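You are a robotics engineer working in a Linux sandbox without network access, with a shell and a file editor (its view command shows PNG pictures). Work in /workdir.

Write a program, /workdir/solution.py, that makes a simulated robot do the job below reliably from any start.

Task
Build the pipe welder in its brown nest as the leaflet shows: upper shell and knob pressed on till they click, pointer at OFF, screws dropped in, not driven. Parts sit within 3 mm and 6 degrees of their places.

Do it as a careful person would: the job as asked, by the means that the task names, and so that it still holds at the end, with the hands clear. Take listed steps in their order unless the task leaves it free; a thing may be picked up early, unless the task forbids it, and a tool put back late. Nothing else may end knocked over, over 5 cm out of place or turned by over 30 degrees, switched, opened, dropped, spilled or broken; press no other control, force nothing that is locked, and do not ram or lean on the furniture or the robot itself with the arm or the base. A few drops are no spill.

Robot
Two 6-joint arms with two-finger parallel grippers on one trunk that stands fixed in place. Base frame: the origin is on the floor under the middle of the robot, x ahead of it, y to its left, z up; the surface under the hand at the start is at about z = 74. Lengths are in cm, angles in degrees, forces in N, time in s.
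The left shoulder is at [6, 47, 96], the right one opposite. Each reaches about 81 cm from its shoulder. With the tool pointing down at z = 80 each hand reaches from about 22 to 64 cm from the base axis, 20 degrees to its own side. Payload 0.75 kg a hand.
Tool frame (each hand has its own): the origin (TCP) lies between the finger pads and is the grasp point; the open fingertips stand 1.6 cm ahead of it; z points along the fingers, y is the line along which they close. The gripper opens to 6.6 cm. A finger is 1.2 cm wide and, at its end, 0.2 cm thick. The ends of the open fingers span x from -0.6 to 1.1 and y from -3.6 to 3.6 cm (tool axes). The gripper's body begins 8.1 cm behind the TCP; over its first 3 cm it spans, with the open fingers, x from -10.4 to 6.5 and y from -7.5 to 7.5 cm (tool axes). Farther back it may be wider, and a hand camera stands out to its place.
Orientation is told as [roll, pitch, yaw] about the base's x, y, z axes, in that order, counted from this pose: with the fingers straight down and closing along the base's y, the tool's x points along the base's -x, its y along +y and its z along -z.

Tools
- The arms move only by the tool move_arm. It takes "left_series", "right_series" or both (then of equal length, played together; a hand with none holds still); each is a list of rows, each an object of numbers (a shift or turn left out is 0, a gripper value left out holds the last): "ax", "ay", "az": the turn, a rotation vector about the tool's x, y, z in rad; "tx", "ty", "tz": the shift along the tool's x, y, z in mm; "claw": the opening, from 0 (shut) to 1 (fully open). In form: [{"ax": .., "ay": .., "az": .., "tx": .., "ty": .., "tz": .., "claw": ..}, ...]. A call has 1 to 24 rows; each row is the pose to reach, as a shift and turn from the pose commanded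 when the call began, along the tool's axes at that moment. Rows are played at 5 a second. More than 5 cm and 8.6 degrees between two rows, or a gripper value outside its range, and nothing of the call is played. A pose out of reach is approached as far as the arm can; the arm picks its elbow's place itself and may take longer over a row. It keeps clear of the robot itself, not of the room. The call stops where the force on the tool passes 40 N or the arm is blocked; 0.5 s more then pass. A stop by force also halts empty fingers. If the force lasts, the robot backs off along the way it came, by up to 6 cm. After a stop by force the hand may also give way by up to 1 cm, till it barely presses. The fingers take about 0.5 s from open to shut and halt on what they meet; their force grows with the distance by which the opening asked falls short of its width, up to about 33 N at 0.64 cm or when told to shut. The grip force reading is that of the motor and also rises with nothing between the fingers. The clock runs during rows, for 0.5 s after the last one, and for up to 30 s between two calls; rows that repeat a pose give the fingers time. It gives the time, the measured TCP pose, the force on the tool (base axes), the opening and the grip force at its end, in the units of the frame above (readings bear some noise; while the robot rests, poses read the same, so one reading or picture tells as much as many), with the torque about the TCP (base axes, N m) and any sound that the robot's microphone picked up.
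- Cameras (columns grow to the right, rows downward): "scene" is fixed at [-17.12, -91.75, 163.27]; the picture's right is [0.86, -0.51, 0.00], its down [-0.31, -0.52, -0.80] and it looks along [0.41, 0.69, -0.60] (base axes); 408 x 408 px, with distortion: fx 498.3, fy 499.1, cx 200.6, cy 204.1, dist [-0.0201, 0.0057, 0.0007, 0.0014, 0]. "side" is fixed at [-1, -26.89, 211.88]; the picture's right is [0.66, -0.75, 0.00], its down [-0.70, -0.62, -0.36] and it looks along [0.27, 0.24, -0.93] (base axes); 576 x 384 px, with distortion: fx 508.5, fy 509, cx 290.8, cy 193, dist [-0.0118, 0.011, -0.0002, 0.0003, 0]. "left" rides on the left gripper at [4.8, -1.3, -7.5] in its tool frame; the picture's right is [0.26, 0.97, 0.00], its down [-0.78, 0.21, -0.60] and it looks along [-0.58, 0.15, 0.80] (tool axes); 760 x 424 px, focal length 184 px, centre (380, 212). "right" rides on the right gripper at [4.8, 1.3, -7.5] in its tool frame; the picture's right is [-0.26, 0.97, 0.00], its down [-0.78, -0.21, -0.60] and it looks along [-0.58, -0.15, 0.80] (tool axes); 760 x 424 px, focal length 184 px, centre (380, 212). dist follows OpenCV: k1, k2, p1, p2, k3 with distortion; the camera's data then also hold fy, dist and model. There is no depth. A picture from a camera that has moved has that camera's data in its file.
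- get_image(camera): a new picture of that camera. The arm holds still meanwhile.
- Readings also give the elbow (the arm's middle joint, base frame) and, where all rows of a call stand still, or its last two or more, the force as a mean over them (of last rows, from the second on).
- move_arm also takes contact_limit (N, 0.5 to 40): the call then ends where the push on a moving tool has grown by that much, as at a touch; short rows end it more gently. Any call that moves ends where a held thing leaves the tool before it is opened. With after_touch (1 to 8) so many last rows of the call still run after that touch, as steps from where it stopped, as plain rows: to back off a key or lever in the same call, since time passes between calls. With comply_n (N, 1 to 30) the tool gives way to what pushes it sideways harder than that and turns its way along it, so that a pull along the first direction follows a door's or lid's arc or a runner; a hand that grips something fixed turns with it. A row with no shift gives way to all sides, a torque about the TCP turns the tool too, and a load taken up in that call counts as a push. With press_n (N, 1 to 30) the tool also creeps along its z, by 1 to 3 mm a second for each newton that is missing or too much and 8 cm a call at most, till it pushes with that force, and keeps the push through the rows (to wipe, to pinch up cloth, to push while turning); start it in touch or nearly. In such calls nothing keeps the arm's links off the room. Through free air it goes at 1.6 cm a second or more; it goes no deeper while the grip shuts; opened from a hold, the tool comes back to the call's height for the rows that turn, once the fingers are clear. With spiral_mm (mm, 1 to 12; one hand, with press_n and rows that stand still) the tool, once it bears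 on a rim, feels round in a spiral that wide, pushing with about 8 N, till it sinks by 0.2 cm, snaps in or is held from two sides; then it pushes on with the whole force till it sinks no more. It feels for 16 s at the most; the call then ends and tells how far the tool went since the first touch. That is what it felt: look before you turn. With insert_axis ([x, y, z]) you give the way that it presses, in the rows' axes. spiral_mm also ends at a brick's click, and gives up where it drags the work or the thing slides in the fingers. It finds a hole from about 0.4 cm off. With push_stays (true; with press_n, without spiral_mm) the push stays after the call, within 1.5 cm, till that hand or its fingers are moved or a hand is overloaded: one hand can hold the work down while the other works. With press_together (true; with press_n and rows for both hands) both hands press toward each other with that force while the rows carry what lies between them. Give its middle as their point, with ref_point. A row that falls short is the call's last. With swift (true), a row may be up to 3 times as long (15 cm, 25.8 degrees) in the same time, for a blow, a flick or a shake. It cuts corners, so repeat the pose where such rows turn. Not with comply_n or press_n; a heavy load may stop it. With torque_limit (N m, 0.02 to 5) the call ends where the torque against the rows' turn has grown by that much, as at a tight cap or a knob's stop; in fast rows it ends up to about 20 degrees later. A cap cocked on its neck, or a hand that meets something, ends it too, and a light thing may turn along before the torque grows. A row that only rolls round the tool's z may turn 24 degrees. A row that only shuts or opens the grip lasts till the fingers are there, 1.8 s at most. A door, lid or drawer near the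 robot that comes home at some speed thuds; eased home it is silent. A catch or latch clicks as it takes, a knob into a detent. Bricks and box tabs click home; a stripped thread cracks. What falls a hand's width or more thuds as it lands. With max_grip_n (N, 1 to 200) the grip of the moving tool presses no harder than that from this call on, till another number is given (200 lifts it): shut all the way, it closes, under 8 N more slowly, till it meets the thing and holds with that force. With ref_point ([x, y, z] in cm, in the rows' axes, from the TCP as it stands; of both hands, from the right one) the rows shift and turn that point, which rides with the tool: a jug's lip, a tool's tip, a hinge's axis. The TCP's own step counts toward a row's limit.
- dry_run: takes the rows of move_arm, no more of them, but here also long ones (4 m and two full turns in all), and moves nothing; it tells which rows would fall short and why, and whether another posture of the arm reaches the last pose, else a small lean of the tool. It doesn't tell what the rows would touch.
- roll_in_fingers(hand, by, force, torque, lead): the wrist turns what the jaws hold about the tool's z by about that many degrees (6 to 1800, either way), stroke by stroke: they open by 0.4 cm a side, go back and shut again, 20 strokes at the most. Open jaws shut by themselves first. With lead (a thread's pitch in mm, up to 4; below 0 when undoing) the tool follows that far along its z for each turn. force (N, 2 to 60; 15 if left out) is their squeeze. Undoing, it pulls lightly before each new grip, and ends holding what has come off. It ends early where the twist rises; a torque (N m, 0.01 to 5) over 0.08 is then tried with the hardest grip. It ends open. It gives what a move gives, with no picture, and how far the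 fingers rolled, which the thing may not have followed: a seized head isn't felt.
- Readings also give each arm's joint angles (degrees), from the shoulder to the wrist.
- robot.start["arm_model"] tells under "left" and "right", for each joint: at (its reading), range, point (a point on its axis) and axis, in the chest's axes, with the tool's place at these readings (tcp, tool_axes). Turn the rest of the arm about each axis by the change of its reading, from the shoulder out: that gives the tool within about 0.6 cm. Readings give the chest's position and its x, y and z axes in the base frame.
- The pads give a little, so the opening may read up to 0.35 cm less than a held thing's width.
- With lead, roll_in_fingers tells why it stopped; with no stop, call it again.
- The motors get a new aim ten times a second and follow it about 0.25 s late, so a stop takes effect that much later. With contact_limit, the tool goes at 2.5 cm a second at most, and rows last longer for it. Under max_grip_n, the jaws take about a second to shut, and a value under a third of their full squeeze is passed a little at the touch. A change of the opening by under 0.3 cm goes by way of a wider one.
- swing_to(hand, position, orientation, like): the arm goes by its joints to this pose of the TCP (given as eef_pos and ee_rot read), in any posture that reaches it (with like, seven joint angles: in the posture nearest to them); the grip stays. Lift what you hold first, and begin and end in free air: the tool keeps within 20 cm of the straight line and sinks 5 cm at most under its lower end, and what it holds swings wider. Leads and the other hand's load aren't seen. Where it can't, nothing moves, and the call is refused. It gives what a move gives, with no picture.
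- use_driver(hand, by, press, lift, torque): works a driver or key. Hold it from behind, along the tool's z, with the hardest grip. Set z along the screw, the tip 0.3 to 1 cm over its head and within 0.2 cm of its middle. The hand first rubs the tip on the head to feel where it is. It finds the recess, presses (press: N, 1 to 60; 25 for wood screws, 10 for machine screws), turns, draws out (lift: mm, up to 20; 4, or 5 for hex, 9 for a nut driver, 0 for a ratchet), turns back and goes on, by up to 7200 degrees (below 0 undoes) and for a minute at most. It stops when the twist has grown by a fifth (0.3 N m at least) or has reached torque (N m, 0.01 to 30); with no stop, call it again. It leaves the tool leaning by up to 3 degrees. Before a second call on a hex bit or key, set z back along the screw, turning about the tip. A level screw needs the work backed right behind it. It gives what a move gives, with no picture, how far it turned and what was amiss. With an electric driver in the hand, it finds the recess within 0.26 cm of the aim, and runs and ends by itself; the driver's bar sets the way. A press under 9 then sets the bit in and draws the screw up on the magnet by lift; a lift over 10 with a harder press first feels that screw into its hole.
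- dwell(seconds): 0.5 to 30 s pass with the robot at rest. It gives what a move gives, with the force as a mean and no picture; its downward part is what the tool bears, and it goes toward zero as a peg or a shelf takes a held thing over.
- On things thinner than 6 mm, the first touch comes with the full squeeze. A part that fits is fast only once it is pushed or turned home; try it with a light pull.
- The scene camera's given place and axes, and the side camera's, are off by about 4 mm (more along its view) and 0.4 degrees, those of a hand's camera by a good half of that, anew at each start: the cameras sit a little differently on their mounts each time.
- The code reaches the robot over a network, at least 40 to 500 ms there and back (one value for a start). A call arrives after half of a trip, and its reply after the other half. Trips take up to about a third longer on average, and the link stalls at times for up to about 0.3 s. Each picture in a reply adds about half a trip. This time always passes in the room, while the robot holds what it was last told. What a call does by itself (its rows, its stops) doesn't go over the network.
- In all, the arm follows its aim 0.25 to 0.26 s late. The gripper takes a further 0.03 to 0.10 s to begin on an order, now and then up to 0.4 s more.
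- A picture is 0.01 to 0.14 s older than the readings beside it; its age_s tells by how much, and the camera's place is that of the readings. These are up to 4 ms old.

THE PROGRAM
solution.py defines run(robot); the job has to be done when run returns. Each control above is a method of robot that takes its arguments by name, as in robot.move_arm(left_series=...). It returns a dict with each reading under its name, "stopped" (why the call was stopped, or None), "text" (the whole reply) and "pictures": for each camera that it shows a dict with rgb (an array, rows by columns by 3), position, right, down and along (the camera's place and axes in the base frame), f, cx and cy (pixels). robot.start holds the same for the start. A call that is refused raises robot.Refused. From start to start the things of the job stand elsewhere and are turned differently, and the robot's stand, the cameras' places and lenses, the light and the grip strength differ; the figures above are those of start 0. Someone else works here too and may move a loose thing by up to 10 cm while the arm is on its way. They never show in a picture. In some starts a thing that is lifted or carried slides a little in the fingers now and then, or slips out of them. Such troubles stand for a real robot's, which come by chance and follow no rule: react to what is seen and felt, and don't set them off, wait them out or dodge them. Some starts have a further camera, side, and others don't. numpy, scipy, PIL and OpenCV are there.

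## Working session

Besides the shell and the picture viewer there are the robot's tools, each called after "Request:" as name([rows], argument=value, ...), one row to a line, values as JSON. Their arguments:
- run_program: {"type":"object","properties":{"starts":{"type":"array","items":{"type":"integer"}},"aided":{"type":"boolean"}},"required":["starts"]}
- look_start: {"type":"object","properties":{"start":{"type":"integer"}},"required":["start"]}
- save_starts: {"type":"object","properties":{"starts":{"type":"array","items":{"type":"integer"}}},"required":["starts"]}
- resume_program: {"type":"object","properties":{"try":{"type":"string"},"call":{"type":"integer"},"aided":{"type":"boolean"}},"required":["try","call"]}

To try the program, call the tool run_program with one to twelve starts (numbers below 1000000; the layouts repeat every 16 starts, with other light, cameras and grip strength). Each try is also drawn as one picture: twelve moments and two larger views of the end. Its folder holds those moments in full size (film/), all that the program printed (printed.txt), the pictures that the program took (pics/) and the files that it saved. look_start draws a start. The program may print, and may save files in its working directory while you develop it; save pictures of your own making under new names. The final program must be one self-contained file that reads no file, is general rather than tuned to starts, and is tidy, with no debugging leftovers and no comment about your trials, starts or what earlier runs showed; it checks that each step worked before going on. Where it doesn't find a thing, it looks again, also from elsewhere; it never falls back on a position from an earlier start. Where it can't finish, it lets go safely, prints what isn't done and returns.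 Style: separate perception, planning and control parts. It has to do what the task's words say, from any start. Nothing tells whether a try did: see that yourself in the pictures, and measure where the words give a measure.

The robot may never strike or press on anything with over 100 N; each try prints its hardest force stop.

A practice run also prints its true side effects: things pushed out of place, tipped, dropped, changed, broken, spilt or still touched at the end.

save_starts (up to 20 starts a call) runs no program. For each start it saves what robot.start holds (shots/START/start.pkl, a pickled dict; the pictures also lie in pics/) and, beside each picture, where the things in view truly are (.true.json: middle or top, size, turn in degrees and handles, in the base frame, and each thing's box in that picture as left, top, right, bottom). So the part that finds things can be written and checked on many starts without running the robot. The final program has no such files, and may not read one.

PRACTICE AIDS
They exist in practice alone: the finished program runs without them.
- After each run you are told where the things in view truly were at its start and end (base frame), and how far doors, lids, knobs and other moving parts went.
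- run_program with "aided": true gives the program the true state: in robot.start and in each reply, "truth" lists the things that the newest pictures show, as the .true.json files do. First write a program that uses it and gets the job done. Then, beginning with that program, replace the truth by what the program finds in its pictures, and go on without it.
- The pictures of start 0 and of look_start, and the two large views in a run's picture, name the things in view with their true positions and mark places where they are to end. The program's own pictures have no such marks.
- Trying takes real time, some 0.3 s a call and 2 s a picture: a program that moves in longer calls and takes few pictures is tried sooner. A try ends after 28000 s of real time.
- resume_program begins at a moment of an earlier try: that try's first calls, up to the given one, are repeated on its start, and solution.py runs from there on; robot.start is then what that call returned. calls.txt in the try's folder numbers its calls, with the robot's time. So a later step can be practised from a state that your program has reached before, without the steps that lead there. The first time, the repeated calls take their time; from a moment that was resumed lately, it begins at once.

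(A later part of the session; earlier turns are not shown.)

```bash
cd /workdir; cat src/db_evidence.py | tail -n +1 | sed -n 1,330p
```

```text
def mismatch(rgb, colour, dimmest, brightest, palest, tolerance):
    """How badly pixels fit a colour, from 0 to 1, when that may show dimmer, brighter or paler."""
    colour = np.asarray(colour, np.float32)
    level, own_level = rgb.mean(-1), colour.mean(-1) + 1e-3
    tint, own_tint = rgb - level[..., None], colour - own_level[..., None]
    strength = np.einsum("...k,...k->...", own_tint, own_tint) + 1e-3
    light = np.clip(level / own_level, dimmest, brightest)
    share = np.clip(np.einsum("...k,...k->...", tint, own_tint) / strength, palest * light, 1.15 * light)
    tint = tint - share[..., None] * own_tint
    spread = 4 + tolerance * (0.1 * level + light * np.sqrt(strength))
    misses = np.einsum("...k,...k->...", tint, tint) / spread ** 2 + ((level - light * own_level) / (4 + 0.04 * level)) ** 2
    return np.minimum(misses / 9, 1)


def tint_of(rgb):
    return np.ptp(rgb, axis=-1) / (rgb.max(-1) + 20)


class Evidence:
    """A view with its light evened out, and how little each of its pixels looks like the bare ground."""

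    def __init__(self, view, ground):
        self.view = view
        expected, walls = ground.picture(view)
        known = expected.any(2)
        self.valid = (view.hidden == 0) & (view.on_level(view.pixels(), BENCH_Z)[..., 0] > BENCH_NEAR_EDGE)
        expected = np.where(known[..., None], cv2.GaussianBlur(expected, (0, 0), 0.7), np.float32(BENCH))
        rgb = cv2.GaussianBlur(view.rgb.astype(np.float32), (0, 0), 0.6)
        sample = (known & self.valid)[::4, ::4]
        if sample.any():
            rgb /= np.median((rgb / (expected + 1))[::4, ::4][sample], axis=0) + 0.01
        ratio = rgb[::4, ::4].mean(2) / (expected[::4, ::4].mean(2) + 1)
        weight = sample * (1 - mismatch(rgb[::4, ::4], expected[::4, ::4], 0.5, 1.4, 0.6, 0.1)) + np.float32(0.02)
        light = cv2.GaussianBlur(weight * np.where(weight > 0.1, ratio, 1), (0, 0), 5) / cv2.GaussianBlur(weight, (0, 0), 5)
        rgb /= cv2.resize(light, rgb.shape[1::-1])[..., None]
        dimmest = 0.8 - 0.55 * cv2.dilate(walls.astype(np.uint8), np.ones((7, 7), np.uint8)).astype(np.float32)
        surprise = np.min([mismatch(rgb, np.roll(expected, shift, (0, 1)), dimmest, 1.05, 0.72, 0.1)
                           for shift in ((0, 0), (1, 1), (1, -1), (-1, 1), (-1, -1))], 0)
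        self.rgb, self.surprise = rgb.astype(np.float16), np.where(known, surprise, 0.6).astype(np.float16)

    def hide(self, solid, margin):
        self.valid &= self.view.mask(solid, margin) == 0

    def gain(self, where, colour):
        """How much better than the ground a part's colour explains some pixels, from -1 to 1."""
        rgb = self.rgb[where].astype(np.float32)
        misses = mismatch(rgb, colour, 0.6, 1.25 + 30 / np.mean(colour), 0.45, 0.17)
        return (self.surprise[where] - PART_HANDICAP - (1 - PART_HANDICAP) * misses) * self.valid[where]

    def worth(self, points):
        """The pixels of some points, and how well the view shows them."""
        view = self.view
        pixels, sight = view.project(points), view.eye - points
        columns, rows = np.moveaxis(np.clip(np.rint(pixels), 0, view.size - 1).astype(int), -1, 0)
        distance = np.linalg.norm(sight, axis=-1)
        shown = view.usable(pixels) & self.valid[rows, columns] & (view.local(points)[..., 2] > 2)
        return (rows, columns), shown * (sight[..., 2].clip(0) / distance * 20 / distance) ** 2


PART_HANDICAP = 0.12
LOOK_ALIKE = ["lamp keeper", "rocker switch", "mains inlet", "pointer knob"]


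class Patch:
    """The piece of a view round a point, against which poses of parts are scored by their colours."""

    def __init__(self, evidence, point, radius):
        self.evidence, self.view = evidence, evidence.view
        depth = self.view.local(point)[2]
        self.pixel_area = depth ** 3 / length(point - self.view.eye) / self.view.focal.prod()
        corners = self.view.project(point + radius * np.array(list(itertools.product((-1, 1), (-1, 1), (-0.4, 0.6)))))
        self.low, self.high = (np.clip(edge, 0, self.view.size).astype(int) for edge in (corners.min(0), corners.max(0)))
        self._gains = {}

    def gains(self, colour):
        if colour not in self._gains:
            window = np.s_[self.low[1]:self.high[1], self.low[0]:self.high[0]]
            self._gains[colour] = np.pad(self.evidence.gain(window, colour), 1)
        return self._gains[colour]

    def scores(self, solid, shifts, others=None, samples=500):
        """For each shift of a solid, the area that it explains better than the ground; and its area in view."""
        view = self.view
        corners = view.project(solid.corners())
        low, high = np.maximum(corners.min(0), self.low), np.minimum(corners.max(0), self.high)
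        if (high <= low).any():
            return np.zeros(len(shifts)), 0.0
        stride = max(0.7, np.sqrt((high - low).prod() / samples))
        pixels = np.stack(np.meshgrid(*[np.arange(a + stride / 2, b, stride) for a, b in zip(low, high)]), -1).reshape(-1, 2)
        faces, _ = cast(solid if others is None else solid + others, view.eye, view.rays(pixels))
        own = (faces >= 0) & (faces < len(solid.faces))
        pixels, faces = pixels[own], faces[own]
        centre = solid.corners().mean(0)
        moves = view.project(centre + shifts) - view.project(centre) - self.low + 1
        colours = solid.colours[faces] * np.where(solid.normals[faces, 2:] > 0.5, 1.0, 0.6)
        totals = np.zeros(len(shifts))
        for colour in set(map(tuple, colours)):
            gains = self.gains(colour)
            cells = np.clip(np.rint(pixels[(colours == colour).all(1), None] + moves), 0, np.array(gains.shape[::-1]) - 1)
            totals += gains[cells[..., 1].astype(int), cells[..., 0].astype(int)].sum(0)
        area = stride ** 2 * self.pixel_area
        return totals * area, view.usable(pixels).sum() * area

    def red_area(self, point, radius):
        """The area of red within a radius of a point that the ground doesn't account for."""
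        window = np.s_[self.low[1]:self.high[1], self.low[0]:self.high[0]]
        rgb = self.evidence.rgb[window].astype(np.float32)
        red = rgb[..., 0] - rgb[..., 1:].max(-1) > 0.22 * rgb.sum(-1) + 8
        rows, columns = np.nonzero(red & (self.evidence.surprise[window] > 0.5))
        offsets = np.c_[columns, rows] + self.low - self.view.project(point)
        return self.pixel_area * np.sum(np.sum(offsets ** 2, 1) * self.pixel_area < radius ** 2)


def grid_of_shifts(reach, step):
    steps = np.arange(-round(reach / step), round(reach / step) + 1) * step
    return np.array([(x, y, 0) for x in steps for y in steps])


class Finding:
    """A pose of a part. quality is the share of its area that its colours explain; score weighs in its edges."""

    def __init__(self, name, fit, explained, area, likelihood):
        self.name, self.fit, self.place, self.area = name, fit, fit.place, area
        self.quality = explained / max(area, 0.1)
        self.score = likelihood * (max(explained, 0) + 0.15 * area) * fit.credit
        self.plausible = self.score > max(0.13 * area, 0.15 * KINDS[name].footprint)


class Spot:
    """A point on the bench where something lies, with the views that show it best."""

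    def __init__(self, point, evidences, ground, backdrop, radius, count=3):
        self.point, self.ground, self.backdrop = point, ground, backdrop
        ring = point + np.r_[[(0, 0, 0)], np.c_[circle(0, 0, 0.45 * radius, 6), np.ones(6)]]
        worths = [(evidence.worth(ring)[1], evidence) for evidence in evidences]
        worths = sorted([(worth.mean() * (worth > 0).mean() ** 2, evidence) for worth, evidence in worths],
                        key=lambda item: -item[0])
        self.patches = [Patch(evidence, point, 1.6 * radius) for worth, evidence in worths[:count]
                        if worth > 0.12 * worths[0][0]]

    def best_shift(self, kind, place, shifts, samples=500, others=None):
        totals, areas = zip(*[patch.scores(kind.shape.moved(place), shifts, others, samples) for patch in self.patches])
        totals = np.mean(totals, 0)
        return float(totals.max()), shifted(place, shifts[totals.argmax()]), float(np.mean(areas))

    def rest(self, kind, rotation, point, bias=(0, 0, 0)):
        return settle(kind, shifted(rotation, point - apply(rotation, kind.middle)), self.ground, np.asarray(bias))

    def identify(self, name):
        """The pose of a part that explains the spot best."""
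        kind = KINDS[name]
        wide, fine = (grid_of_shifts(4.0, 0.5), grid_of_shifts(0.6, 0.2)) if kind.big else (
            grid_of_shifts(1.2, 0.2), grid_of_shifts(0.3, 0.1))
        rough = []
        for number, (side, turns) in enumerate(kind.sides()):
            for yaw in np.arange(0, 360 / turns, 12 if kind.big else 20):
                rotation = turn("z", yaw) @ side
                flat = shifted(rotation, self.point - apply(rotation, kind.middle))
                flat = shifted(flat, (self.point[2] - SPOT_HEIGHT - apply(flat, kind.skin)[:, 2].min()) * UP)
                score, place, _ = self.best_shift(kind, flat, wide, 300)
                rough.append((score * likelihood_of(side), number, rotation, apply(place, kind.middle)))
        rough.sort(key=lambda item: -item[0])
        kept = [item for rank, item in enumerate(rough) if item[0] > 0.6 * rough[0][0] and
                sum(other[1] == item[1] for other in rough[:rank]) < (2 if item[1] else 6)][:12] or rough[:1]
        findings = []
        for _, number, rotation, point in kept:
            starts = []
            for bias in np.r_[[(0, 0, 0)], np.c_[circle(0, 0, 0.25 * kind.radius, 4), np.zeros(4)]]:
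                place = self.rest(kind, rotation, point, bias)
                if all(angle_between(place, other) > 4 for other in starts):
                    starts.append(place)
            place = max((self.best_shift(kind, start, fine) for start in starts), key=lambda item: item[0])[1]
            findings.append(self.refine(name, place, angle_between(place, rotation) > 1.5, likelihood_of(rotation)))
        best = max(findings, key=lambda finding: finding.score)
        return self.pointed(best) if name == "pointer knob" else best

    def pointed(self, knob):
        """A finding of the knob, turned if need be so that its white stripe lies where the views show one."""
        if lean_of(knob.place) > 30:
            return knob
        marks = np.array([(x, y, 1.6) for y in (0, -0.26, 0.26) for x in np.linspace(0.35, 0.95, 5)])
        yaws, stripes = np.arange(-180, 180, 3), 0.0
        points = np.array([apply(knob.place @ turn("z", yaw), marks) for yaw in yaws])
        for patch in self.patches:
            pixels = patch.view.project(points)
            levels = patch.view.colours(pixels).mean(2).reshape(-1, 3, 5).mean(2)
            stripes = stripes + (levels[:, 0] - levels[:, 1:].max(1)) * patch.view.usable(pixels).all(1)
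        yaw = yaws[np.argmax(stripes)]
        note("stripe", yaw, stripes.max() / len(self.patches), stripes[np.abs((yaws - yaw + 180) % 360 - 180) > 30].max() / len(self.patches), found=(yaw, stripes.max() / len(self.patches), stripes[np.abs((yaws - yaw + 180) % 360 - 180) > 30].max() / len(self.patches)))
        if abs(yaw) > 12 and np.max(stripes) > 20 * len(self.patches):
            knob.place = self.refine(knob.name, knob.place @ turn("z", yaw), lean_of(knob.place) > 1.5).place
        return knob

    def refine(self, name, place, tipped, likelihood=1.0):
        kind = KINDS[name]
        loose = (4 if kind.big else 8) if tipped else 0.7
        prior = carried(belief([0.4, 0.4, 0.15 if tipped else 0.04], [loose, loose, 10]),
                        place[:3, 3] - apply(place, kind.middle))
        fit = Fit([patch.view for patch in self.patches], kind.shape, place, prior, self.backdrop,
                  (10, 6, 3, 2) if kind.big else (4, 3, 2), 5.0 if kind.big else 2.5)
        score, _, area = self.best_shift(kind, fit.place, np.zeros((1, 3)), 1500)
        if name in LOOK_ALIKE:
            red = np.mean([patch.red_area(apply(fit.place, kind.middle), 1.3) for patch in self.patches])
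            likelihood *= np.interp(red, (0.01, 0.06), (0.85, 1.4) if name == "rocker switch" else (1.0, 0.7))
        return Finding(name, fit, score, area, likelihood)

    def standing(self, name, place):
        """The pose of a part that should stand in its seat or its holder, but may lean or have stuck on the way."""
        kind = KINDS[name]
        middle, floor = apply(place, kind.middle), apply(place, kind.skin)[:, 2].min()
        foot = middle * [1, 1, 0] + (floor + 0.5) * UP
        angles = (4, 9) if kind.big else (11, 22, 33)
        ways = [((0, 0), lift) for lift in (0.45, 0.9)] + list(itertools.product(
            np.vstack([circle(0, 0, angle, 8) for angle in angles]), (0.0, 0.45, 0.9)))
        rough = []
        for lean, lift in ways:
            tipped = pose(foot, spin(np.radians([*lean, 0]))) @ pose(-foot) @ place
            tipped = shifted(tipped, (floor + lift - apply(tipped, kind.skin)[:, 2].min()) * UP)
            rough.append(self.best_shift(kind, tipped, grid_of_shifts(0.1, 0.1), 300, self.backdrop))
        findings = [self._stood(name, place, 0.1, 2.0, 1.0)] + [
            self._stood(name, start, 0.12, 4.0, 0.78) for _, start, _ in sorted(rough, key=lambda item: -item[0])[:4]]
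        best = max(findings, key=lambda found: found.score)
        return self.pointed(best) if name == "pointer knob" else best

    def _stood(self, name, start, shift, turning, likelihood):
        """The finding of a standing part near a pose, give or take a shift and a turn."""
        kind = KINDS[name]
        prior = carried(belief(shift, turning), start[:3, 3] - apply(start, kind.middle))
        fit = Fit([patch.view for patch in self.patches], kind.shape, start, prior, self.backdrop,
                  (6, 4, 3, 2) if kind.big else (4, 3, 2), 3.0 if kind.big else 2.0)
        score, _, area = self.best_shift(kind, fit.place, np.zeros((1, 3)), 1500, self.backdrop)
        found = Finding(name, fit, score, area, likelihood)
        found.score = likelihood * fit.support * (1.5 + found.quality)
        found.plausible = fit.support + 0.4 * max(found.quality, 0) > 0.27
        return found


SPOT_HEIGHT = 0.6


def likelihood_of(side):
    """Parts mostly stand upright, and seldom on their heads."""
    return float(np.interp(lean_of(side), (0, 90, 180), (1.0, 0.88, 0.7)))


class Stock:
    """Finds the loose parts in some views."""

    CELL = 0.25

    def __init__(self, scene, views, names):
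        fixed = [(BENCH_TOP + STATION).moved(scene.station)] + scene.solids(without=names)
        self.scene, self.ground = scene, Relief(scene.station, fixed)
        self.backdrop = join([BENCH_TOP.moved(scene.station), PLATES.moved(scene.station)])
        self.evidences = [Evidence(view, self.ground) for view in views]
        self.hide((LEAFLET + block(-21.5, 21.5, 4, 20, 0, 0.3, WHITE)).moved(scene.leaflet), 5)
        x, y = np.meshgrid(np.arange(-58, 48, self.CELL), np.arange(-21, 38, self.CELL))
        self.points = apply(scene.station, np.stack([x, y, 0 * x], -1))
        below = self.ground.height(self.points.reshape(-1, 3), 0.0)[0].reshape(x.shape)
        self.points[..., 2] += cv2.morphologyEx(below, cv2.MORPH_OPEN, np.ones((11, 11), np.uint8)) + SPOT_HEIGHT

    def hide(self, solid, margin=3):
        for evidence in self.evidences:
            evidence.hide(solid, margin)

    def chart(self, colours):
        """For each point of the bench, how clearly the views show one of some colours there."""
        total, weight = np.zeros(self.points.shape[:2]), 0.05
        for evidence in self.evidences:
            (rows, columns), worth = evidence.worth(self.points)
            odd = (evidence.surprise[rows, columns] > 0.15) & (worth > 0)
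            where = rows[odd], columns[odd]
            total[odd] += worth[odd] * np.max([evidence.gain(where, shade * np.array(colour)).clip(0)
                                               for colour in colours for shade in (1.0, 0.6)], 0)
            weight = weight + worth
        return total / weight

    def peaks(self, name, count, near=None, reach=0.0):
        """The points at which a part's colours show best."""
        kind = KINDS[name]
        chart = cv2.GaussianBlur(self.chart(kind.colours), (0, 0), 0.28 * kind.radius / self.CELL)
        if near is not None:
            chart[np.linalg.norm(self.points - near, axis=2) > reach] = 0
        found = []
        while len(found) < count and chart.max() > (0.02 if not found else max(0.02, 0.12 * found[0][0])):
            point = self.points[np.unravel_index(chart.argmax(), chart.shape)]
            found.append((chart.max(), point))
            chart[np.linalg.norm(self.points - point, axis=2) < 1.1 * kind.radius] = 0
        return found

    def spot(self, point, radius):
        return Spot(point, self.evidences, self.ground, self.backdrop, radius)

    def assign(self, names, near=None, reach=0.0, expected=None):
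        """The findings that share out the spots among some parts so as to explain the most. One may be expected."""
        points, findings = [], {}
        for row, name in enumerate(names):
            radius = KINDS[name].radius
            for _, point in self.peaks(name, 2 if KINDS[name].big else 4, near, reach):
                finding = self.spot(point, radius).identify(name)
                middle = apply(finding.place, KINDS[name].middle)
                column = next((k for k, other in enumerate(points) if length((other - middle)[:2]) < 0.8 * radius), len(points))
                points[column:column + 1] = points[column:column + 1] or [middle]
                if finding.plausible and finding.score > getattr(findings.get((row, column)), "score", 0):
                    findings[row, column] = finding
        scores = np.zeros((len(names), len(points)))
        for cell, finding in findings.items():
            scores[cell] = finding.score * (1.3 if finding.name == expected else 1.0)
        return {names[row]: findings[row, column] for row, column in zip(*linear_sum_assignment(-scores))
                if (row, column) in findings}

    def take(self, names, near=None, reach=0.0):
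        """Finds some parts, the big ones first."""
        found = self.assign([name for name in names if KINDS[name].big], near, reach)
        for finding in found.values():
            self.hide(KINDS[finding.name].shape.moved(finding.place))
        return {**found, **self.assign([name for name in names if not KINDS[name].big], near, reach)}
```

```bash
cd /workdir; cat src/e_kinematics.py src/f_eye.py
```

```text
# ======================================================================================
# Control: the arms
# ======================================================================================

DOWN = np.diag([-1.0, 1.0, -1.0, 1.0])


def about_y(angle):
    c, s = np.cos(angle), np.sin(angle)
    return np.array([[c, 0, s], [0, 1, 0], [-s, 0, c]])


def about_z(angle):
    c, s = np.cos(angle), np.sin(angle)
    return np.array([[c, -s, 0], [s, c, 0], [0, 0, 1]])


class Chain:
    """An arm's kinematics. Joints, in degrees: waist, shoulder, elbow, forearm roll, wrist, spin."""

    MARGINS = np.array([5, 1.5, 5, 10, 4, 8])

    def __init__(self, model, chest):
        points = np.array(model["point"]) + np.round(chest)
        self.shoulder = points[1]
        upper = points[3] - points[1]
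        self.upper, self.fore = length(upper), length(points[5] - points[3])
        self.hand = length(np.array(model["tcp"]) + np.round(chest) - points[5])
        self.crook = np.arctan2(length(upper[:2]), upper[2]) - np.radians(model["at"][1])
        self.limits = np.array(model["range"])[[0, 1, 3, 4, 5, 6]]

    def frames(self, joints):
        """The tool's pose, and a point on and the direction of each joint's axis."""
        q = np.radians(joints)
        waist = about_z(q[0])
        elbow = self.shoulder + self.upper * (waist @ about_y(q[1] + self.crook))[:, 2]
        fore = waist @ about_y(q[1] + q[2])
        wrist = elbow + self.fore * fore[:, 2]
        rolled = fore @ about_z(q[3])
        tool = rolled @ about_y(q[4]) @ about_z(q[5])
        points = np.array([self.shoulder, self.shoulder, elbow, wrist, wrist, wrist])
        axes = np.array([UP, waist[:, 1], waist[:, 1], fore[:, 2], rolled[:, 1], tool[:, 2]])
        return pose(wrist + self.hand * tool[:, 2], tool), points, axes

    def forward(self, joints):
        return self.frames(joints)[0]

    def jacobian(self, joints):
        """The tool's shift (cm) and turn (rad) for one degree of each joint."""
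        tool, points, axes = self.frames(joints)
        return np.radians(np.vstack([np.cross(axes, tool[:3, 3] - points).T, axes.T]))

    def stretch(self, tool):
        """How much nearer than its full reach the wrist stays to the shoulder."""
        return self.upper + self.fore - length(tool[:3, 3] - self.hand * tool[:3, 2] - self.shoulder)

    def solve(self, tool):
        """The joints that give a pose; for a pose out of reach, those of the stretched arm."""
        wrist = tool[:3, 3] - self.hand * tool[:3, 2] - self.shoulder
        cosine = (wrist @ wrist - self.upper ** 2 - self.fore ** 2) / (2 * self.upper * self.fore)
        bend = np.arccos(np.clip(cosine, -1, 1))
        waist = np.arctan2(wrist[1], wrist[0])
        upper = np.arctan2(length(wrist[:2]), wrist[2]) - np.arctan2(
            self.fore * np.sin(bend), self.upper + self.fore * np.cos(bend))
        rest = (about_z(waist) @ about_y(upper + bend)).T @ tool[:3, :3]
        return np.degrees([waist, upper - self.crook, bend + self.crook, np.arctan2(rest[1, 2], rest[0, 2]),
                           np.arccos(np.clip(rest[2, 2], -1, 1)), np.arctan2(rest[2, 1], -rest[2, 0])])

    def reaches(self, tool, spare=0.8):
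        """Whether a pose lies well inside the arm's range."""
        joints = self.solve(tool)
        inside = (joints > self.limits[:, 0] + self.MARGINS).all() and (joints < self.limits[:, 1] - self.MARGINS).all()
        return bool(inside and self.stretch(tool) > spare and joints[4] > 15 and abs(joints[3]) < 100)

    def bearing(self, point):
        return float(np.degrees(np.arctan2(point[1] - self.shoulder[1], point[0] - self.shoulder[0])))


class Calibration:
    """Where a hand truly is for a reading of its motors, as learned from its pictures.

    The unknowns are six joint offsets, a shift and two tilts of the shoulder, and a shift of the fingers.
    """

    SPREAD = np.array([2.0, 0.4, 0.5, 2.5, 2.0, 3.5, 1.5, 1.5, 0.3, 0.1, 0.1, 0.06, 0.06, 0.08])
    SCATTER = np.linalg.inv(belief(0.03, 0.04))

    def __init__(self, chain):
        self.chain = chain
        self.forget()

    def forget(self):
        self.state, self.covariance = np.zeros(len(self.SPREAD)), np.diag(self.SPREAD ** 2)
        self.sightings = []

    def base(self):
        tilt = spin(np.radians(np.r_[self.state[9:11], 0]))
        return pose(self.chain.shoulder + self.state[6:9], tilt) @ pose(-self.chain.shoulder)

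    def tool(self, joints):
        return self.base() @ self.chain.forward(joints + self.state[:6]) @ pose(self.state[11:])

    def joints(self, tool):
        return self.chain.solve(inverse(self.base()) @ tool @ pose(-self.state[11:])) - self.state[:6]

    def effects(self, joints):
        """The tool's pose, and how each unknown nudges it."""
        tool = self.tool(joints)
        tilts = np.radians(np.c_[np.cross(np.eye(3)[:2], tool[:3, 3] - self.chain.shoulder), np.eye(3)[:2]]).T
        return tool, np.hstack([self.chain.jacobian(joints + self.state[:6]), np.eye(6)[:, :3], tilts,
                                np.eye(6)[:, :3] @ tool[:3, :3]])

    def doubt(self, joints):
        """The covariance of the tool's pose."""
        effects = self.effects(joints)[1]
        return effects @ self.covariance @ effects.T + self.SCATTER

    def learn(self, joints, tool, information):
        """Takes in a pose that a picture showed, and solves anew; sightings that disagree count less."""
        weight = np.linalg.inv(np.linalg.inv(information + 1e-6 * np.eye(6)) + self.SCATTER)
        self.sightings = self.sightings[:20] + self.sightings[20:][-19:] + [(joints, tool, weight)]
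        for attempt in range(3 if len(self.sightings) < 6 else 1):
            total = np.diag(self.SPREAD ** -2.0)
            pull = -total @ self.state
            for joints, seen, weight in self.sightings:
                expected, effects = self.effects(joints)
                miss = difference(expected, seen)
                trust = 1 if len(self.sightings) < 6 and attempt == 0 else 1 / (1 + miss @ weight @ miss / 40)
                total = total + trust * effects.T @ weight @ effects
                pull = pull + trust * effects.T @ weight @ miss
            self.covariance = np.linalg.inv(total)
            self.state = self.state + self.covariance @ pull


class HandCamera:
    """A hand's camera: it finds its own place on the hand from the fingers, and the hand's from landmarks."""

    RAIL_ROW = 362

    def __init__(self, picture, read_pose, calibration):
        self.calibration = calibration
        self.told_mount = inverse(read_pose) @ View(picture).camera
        self.mount = self.told_mount
        self.mount_belief = belief([0.25, 0.25, 0.5], 0.15, self.mount)
        self.mount_views = 0

    def learn_mount(self, picture, gap):
        """Corrects the camera's place on the hand by the outline of the fingers."""
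        view = View(picture, pose(rotation=self.mount[:3, :3]))
        view.hidden[335:] = 1
        shape = fingers(gap).at(*-self.mount[:3, 3])
        start, reaches = (pose(), (3, 2)) if self.mount_views else (self._dark_match(view, shape), (7, 5, 3, 2))
        fit = Fit([view], shape, start, self.mount_belief, None, reaches, 4.0, pose(), rim_only=True)
        if fit.support > 0.4:
            self.mount = inverse(fit.place @ pose(-self.mount[:3, 3])) @ view.camera
            self.mount_belief = fit.information
            self.mount_views += 1
        return fit.support

    def _dark_match(self, view, shape):
        """The shift of the fingers at which their outline best parts dark from bright."""
        outline = Outline(view, shape, pose(), None, 6.0, rim_only=True)
        outward = outline.normals * np.where(outline.open[1], 4, -4)[:, None]
        across, along = np.arange(-0.9, 1.0, 0.15), np.arange(-1.8, 1.9, 0.2)
        shifts = np.array(list(itertools.product(across, across, along))) @ self.mount[:3, :3].T
        pixels = view.project(outline.points + shifts[:, None])
        inside, outside = (view.colours(pixels + sign * outward).mean(2) for sign in (-1, 1))
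        return pose(shifts[(np.clip((outside - inside) / 40, -1, 1) * (inside < 80)).mean(1).argmax()])

    def view(self, picture, gap):
        """A view that stands where the calibration expects it, with the fingers masked."""
        joints = self.calibration.chain.solve(View(picture).camera @ inverse(self.told_mount))
        tool = self.calibration.tool(joints)
        view = View(picture, tool @ self.mount)
        view.joints, view.tool = joints, tool
        view.hidden[self.RAIL_ROW:] = 1
        view.cover(fingers(gap).moved(tool), 2)
        return view

    def locate(self, view, landmarks, place, ground):
        """Moves a view to where the landmarks show it to be, and lets the calibration learn from that."""
        doubt = self.calibration.doubt(view.joints)
        prior = carried(np.linalg.inv(doubt), place[:3, 3] - view.tool[:3, 3])
        blur = view.focal[0] * (np.sqrt(np.trace(doubt[3:, 3:])) + np.sqrt(np.trace(doubt[:3, :3])) / 18)
        starts, reaches, spacing = [place], (3, 2), 4.0
        if blur > 3:
            reaches, spacing = (8, 5, 3, 2), 5.0
        if blur > 8:
            rolls = [view.tool @ turn("z", angle) @ inverse(view.tool) for angle in (-8, -4, 0, 4, 8)]
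            starts, reaches = [slide(view, landmarks, roll @ place, 34, ground, 6.0)[0] for roll in rolls], (14,) + reaches
        fit = max((Fit([view], landmarks, start, prior, ground, reaches, spacing, place) for start in starts),
                  key=lambda found: found.support)
        if fit.support > 0.4 and fit.count > (250 if blur > 8 else 60):
            correction = place @ inverse(fit.place)
            view.tool, view.camera = correction @ view.tool, correction @ view.camera
            self.calibration.learn(view.joints, view.tool,
                                   carried(fit.information - prior, view.tool[:3, 3] - place[:3, 3]))
        return fit
```

```bash
cd /workdir; for f in src/*.py; do awk -v f=$f 'length($0)>120 && $0 !~ /^ *note\(/ {print f":"NR": "$0}' $f; done; grep -n "wrap" -r src dev/lib.py | head; sed -n 1,60p dev/lib.py
```

```text
src/a_geometry.py:186:             points.append(((face[0] * (1 - u) + face[1] * u) * (1 - v) + (face[3] * (1 - u) + face[2] * u) * v).reshape(-1, 3))
src/b_shapes.py:243:     "green indicator": Kind("green indicator", (-3.92, 3.48, 0), 0.79, ROUND, STEM_GRIP, home=(23.6, 3.5, 0.8), drop=0.2),
src/b_shapes.py:264:                         [((-0.3, 2.74, 0.45), 90, 3.55), ((-4.86, -1.6, 0.45), 0, 4.37)], nose=(-2.5, 0.5, 0), drop=0.05,
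src/db_evidence.py:13:     misses = np.einsum("...k,...k->...", tint, tint) / spread ** 2 + ((level - light * own_level) / (4 + 0.04 * level)) ** 2
src/db_evidence.py:36:         light = cv2.GaussianBlur(weight * np.where(weight > 0.1, ratio, 1), (0, 0), 5) / cv2.GaussianBlur(weight, (0, 0), 5)
src/db_evidence.py:74:         self.low, self.high = (np.clip(edge, 0, self.view.size).astype(int) for edge in (corners.min(0), corners.max(0)))
src/db_evidence.py:91:         pixels = np.stack(np.meshgrid(*[np.arange(a + stride / 2, b, stride) for a, b in zip(low, high)]), -1).reshape(-1, 2)
src/db_evidence.py:101:             cells = np.clip(np.rint(pixels[(colours == colour).all(1), None] + moves), 0, np.array(gains.shape[::-1]) - 1)
src/db_evidence.py:304:                 column = next((k for k, other in enumerate(points) if length((other - middle)[:2]) < 0.8 * radius), len(points))
src/dc_screw.py:100:                 self.head, self.end, self.head_noise, self.end_noise = np.array([0, head]), np.array([0, end]), 0.15, 0.08
src/dc_screw.py:202:             scores.append(np.ma.array(0.5 * disc - 0.35 * ring + 0.14 * band.sum(1), mask=evidence.worth(heads)[1] == 0))
src/f_eye.py:58:             starts, reaches = [slide(view, landmarks, roll @ place, 34, ground, 6.0)[0] for roll in rolls], (14,) + reaches
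src/g_arm.py:213:                      for lift, short in ((0.8 + clear, 0.1), (0.65 + clear, 0), (0.35 + clear / 3, 0), (0.12, 0), (0, 0))]
src/h_plan.py:29:     """A way to hold a part: hand is the tool's pose in the part's frame, bite the point's offset from the fingertips."""
src/h_plan.py:78:         spare = next((spare for spare in (1.2, 0.9, 0.7, 0.5) if self.fingers_room(tool, width + spare, 0.1) > 0), LETTING_GO)
src/h_plan.py:209:         rated = [(pick, self.judge.best(pick.arm, pick.grasp.hand, spots, pick.grasp.gap(), 3.0, 0.2)) for pick in picks]
src/h_plan.py:293:         return self.detour(np.inf if direct is None else direct.cost) or direct or self.detour(np.inf, (14, -14, 28, -28))
src/i_look.py:64:             station, match = find_station([self.robot.get_image(camera=camera)["pictures"][camera] for camera in pictures])
src/i_look.py:127:         if standing and standing.plausible and (name not in found or standing.fit.support > 0.7 * found[name].fit.support):
src/i_look.py:175:         fit = Fit(views, kind.shape, place, prior, self.scene.backdrop([name], middle), (reach, max(3, reach // 2), 3, 2),
src/j_work.py:51:             fits = [fit_from(pitch=pitch, doubts=(doubt, 5, doubt)) for size, doubt in ((7, 0.07), (16, 0.15), (28, 0.2))
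src/j_work.py:169:                 arm.sweep(*[sway * share * arm.tool[:3, 1] * [1, 1, 0] for share in (0.3, 0.6, 1, 1, 1, 1, 1, 1, 0.5, 0)])
src/j_work.py:255:         if not (kind.screw or scene.at_home(name)) and fit.support < 0.35 and lookout.shows(name, view, fit.place) < 0.1:
src/j_work.py:343:         self.scene.places[load.name] = self.target(load) @ inverse(load.goal) @ shifted(load.place(), -load.height() * UP)
src/a_geometry.py:89:def wrap(degrees, period=360.0):
dev/lib.py:144:    """robot wrapper that keeps the clock and the truth, and records the replies"""
dev/lib.py:189:    if t: note('TRUTH',n,apply(inverse(seat),t['centre'])-KINDS[n].middle,'yaw',round(wrap(t['yaw']-yaw_of(seat),360/KINDS[n].turns)),'tilt',t['tilt'])
"""exec all src modules into one namespace"""
import os
os.environ.setdefault('OPENBLAS_NUM_THREADS','1')
import re,glob,pickle,sys,time,json
for _f in sorted(glob.glob(os.environ.get('SRC','/workdir/src')+'/*.py')): exec(compile(open(_f).read(),_f,'exec'),globals())
np.set_printoptions(precision=3,suppress=True,linewidth=200)
def tile(ims,w):
    ims=list(ims)
    while len(ims)%w: ims.append(ims[0]*0)
    return np.vstack([np.hstack(ims[i:i+w]) for i in range(0,len(ims),w)])
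def label(im,t,y=16): return cv2.putText(np.ascontiguousarray(im),str(t),(4,y),0,.5,(255,0,255),1,cv2.LINE_AA)
def save(im,f='a'): cv2.imwrite(f'/workdir/v/{f}.png',np.ascontiguousarray(im[...,::-1]))
def Kmat(v): return np.array([[v.focal[0],0,v.centre[0]],[0,v.focal[1],v.centre[1]],[0,0,1]])
def ortho(v,frame,x0,x1,y0,y1,z,S,grid=True):
    """plane z of frame; image right = +x, up = +y"""
    o=apply(frame,[x0,y1,z]); H=Kmat(v)@v.camera[:3,:3].T@np.c_[frame[:3,0]/S,-frame[:3,1]/S,o-v.eye]
    im=cv2.warpPerspective(v.rgb,H,(int((x1-x0)*S),int((y1-y0)*S)),flags=cv2.INTER_CUBIC|cv2.WARP_INVERSE_MAP)
    return gridded(im,x0,x1,y0,y1,S) if grid else im
def gridded(im,x0,x1,y0,y1,S):
    im=np.ascontiguousarray(im)
    for x in range(int(np.ceil(x0)),int(x1)+1):
        cv2.putText(im,str(x),(int((x-x0)*S)-5,12),0,.4,(255,0,255),1)
        for y in range(int(np.ceil(y0)),int(y1)+1): cv2.drawMarker(im,(int(round((x-x0)*S)),int(round((y1-y)*S))),(0,0,255),0,5)
    for y in range(int(np.ceil(y0)),int(y1)+1): cv2.putText(im,str(y),(0,int((y1-y)*S)+4),0,.4,(255,0,255),1)
    return im
def crop(v,c,half,n,pts=(),gamma=1.0):
    """virtual camera aimed at c; pts = list of (world points, colour)"""
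    a=np.asarray(c)-v.eye; D=length(a); a=a/D; r=unit(-v.camera[:3,0]+a*(a@v.camera[:3,0])); d=np.cross(a,r); f=n/2*D/half
    K=np.array([[f,0,n/2],[0,f,n/2],[0,0,1]]); B=np.c_[r,d,a]
    im=cv2.warpPerspective(v.rgb,Kmat(v)@v.camera[:3,:3].T@B@np.linalg.inv(K),(n,n),flags=cv2.INTER_CUBIC|cv2.WARP_INVERSE_MAP)
    if gamma!=1: im=(255*(im/255.)**gamma).astype(np.uint8)
    for P,col in pts:
        if not len(P): continue
        u=(np.asarray(P)-v.eye)@B@K.T; u=u[:,:2]/u[:,2:]
        for x,y in u:
            if 0<=x<n and 0<=y<n: cv2.circle(im,(int(x*16),int(y*16)),12,col,-1,cv2.LINE_AA,4)
    return im
def edgepts(v,solid,place,others=None,spacing=1.5): return apply(place,Outline(v,solid,place,others,spacing).points)
def overlay(v,items,s=2):
    im=cv2.resize(v.rgb,None,fx=s,fy=s,interpolation=cv2.INTER_CUBIC)
    for P,col in items:
        if len(P):
            for x,y in (v.project(P)+.5)*s-.5:
                if abs(x)<5000 and abs(y)<5000: cv2.circle(im,(int(x*16),int(y*16)),10,col,-1,cv2.LINE_AA,4)
    return im[::-1,::-1].copy()
def truth(s):
    T={}
    for f in glob.glob(f'/workdir/shots/{s%16}/pics/*.true.json'):
        for t in json.load(open(f))['things']: T[t['name']]=t
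    return T
def goff(s): return np.array(truth(s)['mica shield']['centre'])-[58.4,-33,76]
def startof(s): return pickle.load(open(f'/workdir/shots/{s}/start.pkl','rb'))
def rot_rpy(rpy): return Rotation.from_euler('xyz',rpy,degrees=True).as_matrix()@np.diag([-1.,1,-1])
def tool_of(r,h): return pose(r[h+'_eef_pos'],rot_rpy(r[h+'_ee_rot']))
def data012(s): return pickle.load(open(f'/workdir/runs/012_start{s}/data.pkl','rb'))
def zoom(im,x0,x1,y0,y1,S,gamma=1.,step=10):
    """raw pixel crop with tick labels"""
    c=cv2.resize(im[y0:y1,x0:x1],None,fx=S,fy=S,interpolation=cv2.INTER_CUBIC)
    c=np.ascontiguousarray((255*(c/255.)**gamma).astype(np.uint8))
    for x in range(-(-x0//step)*step,x1,step):
```

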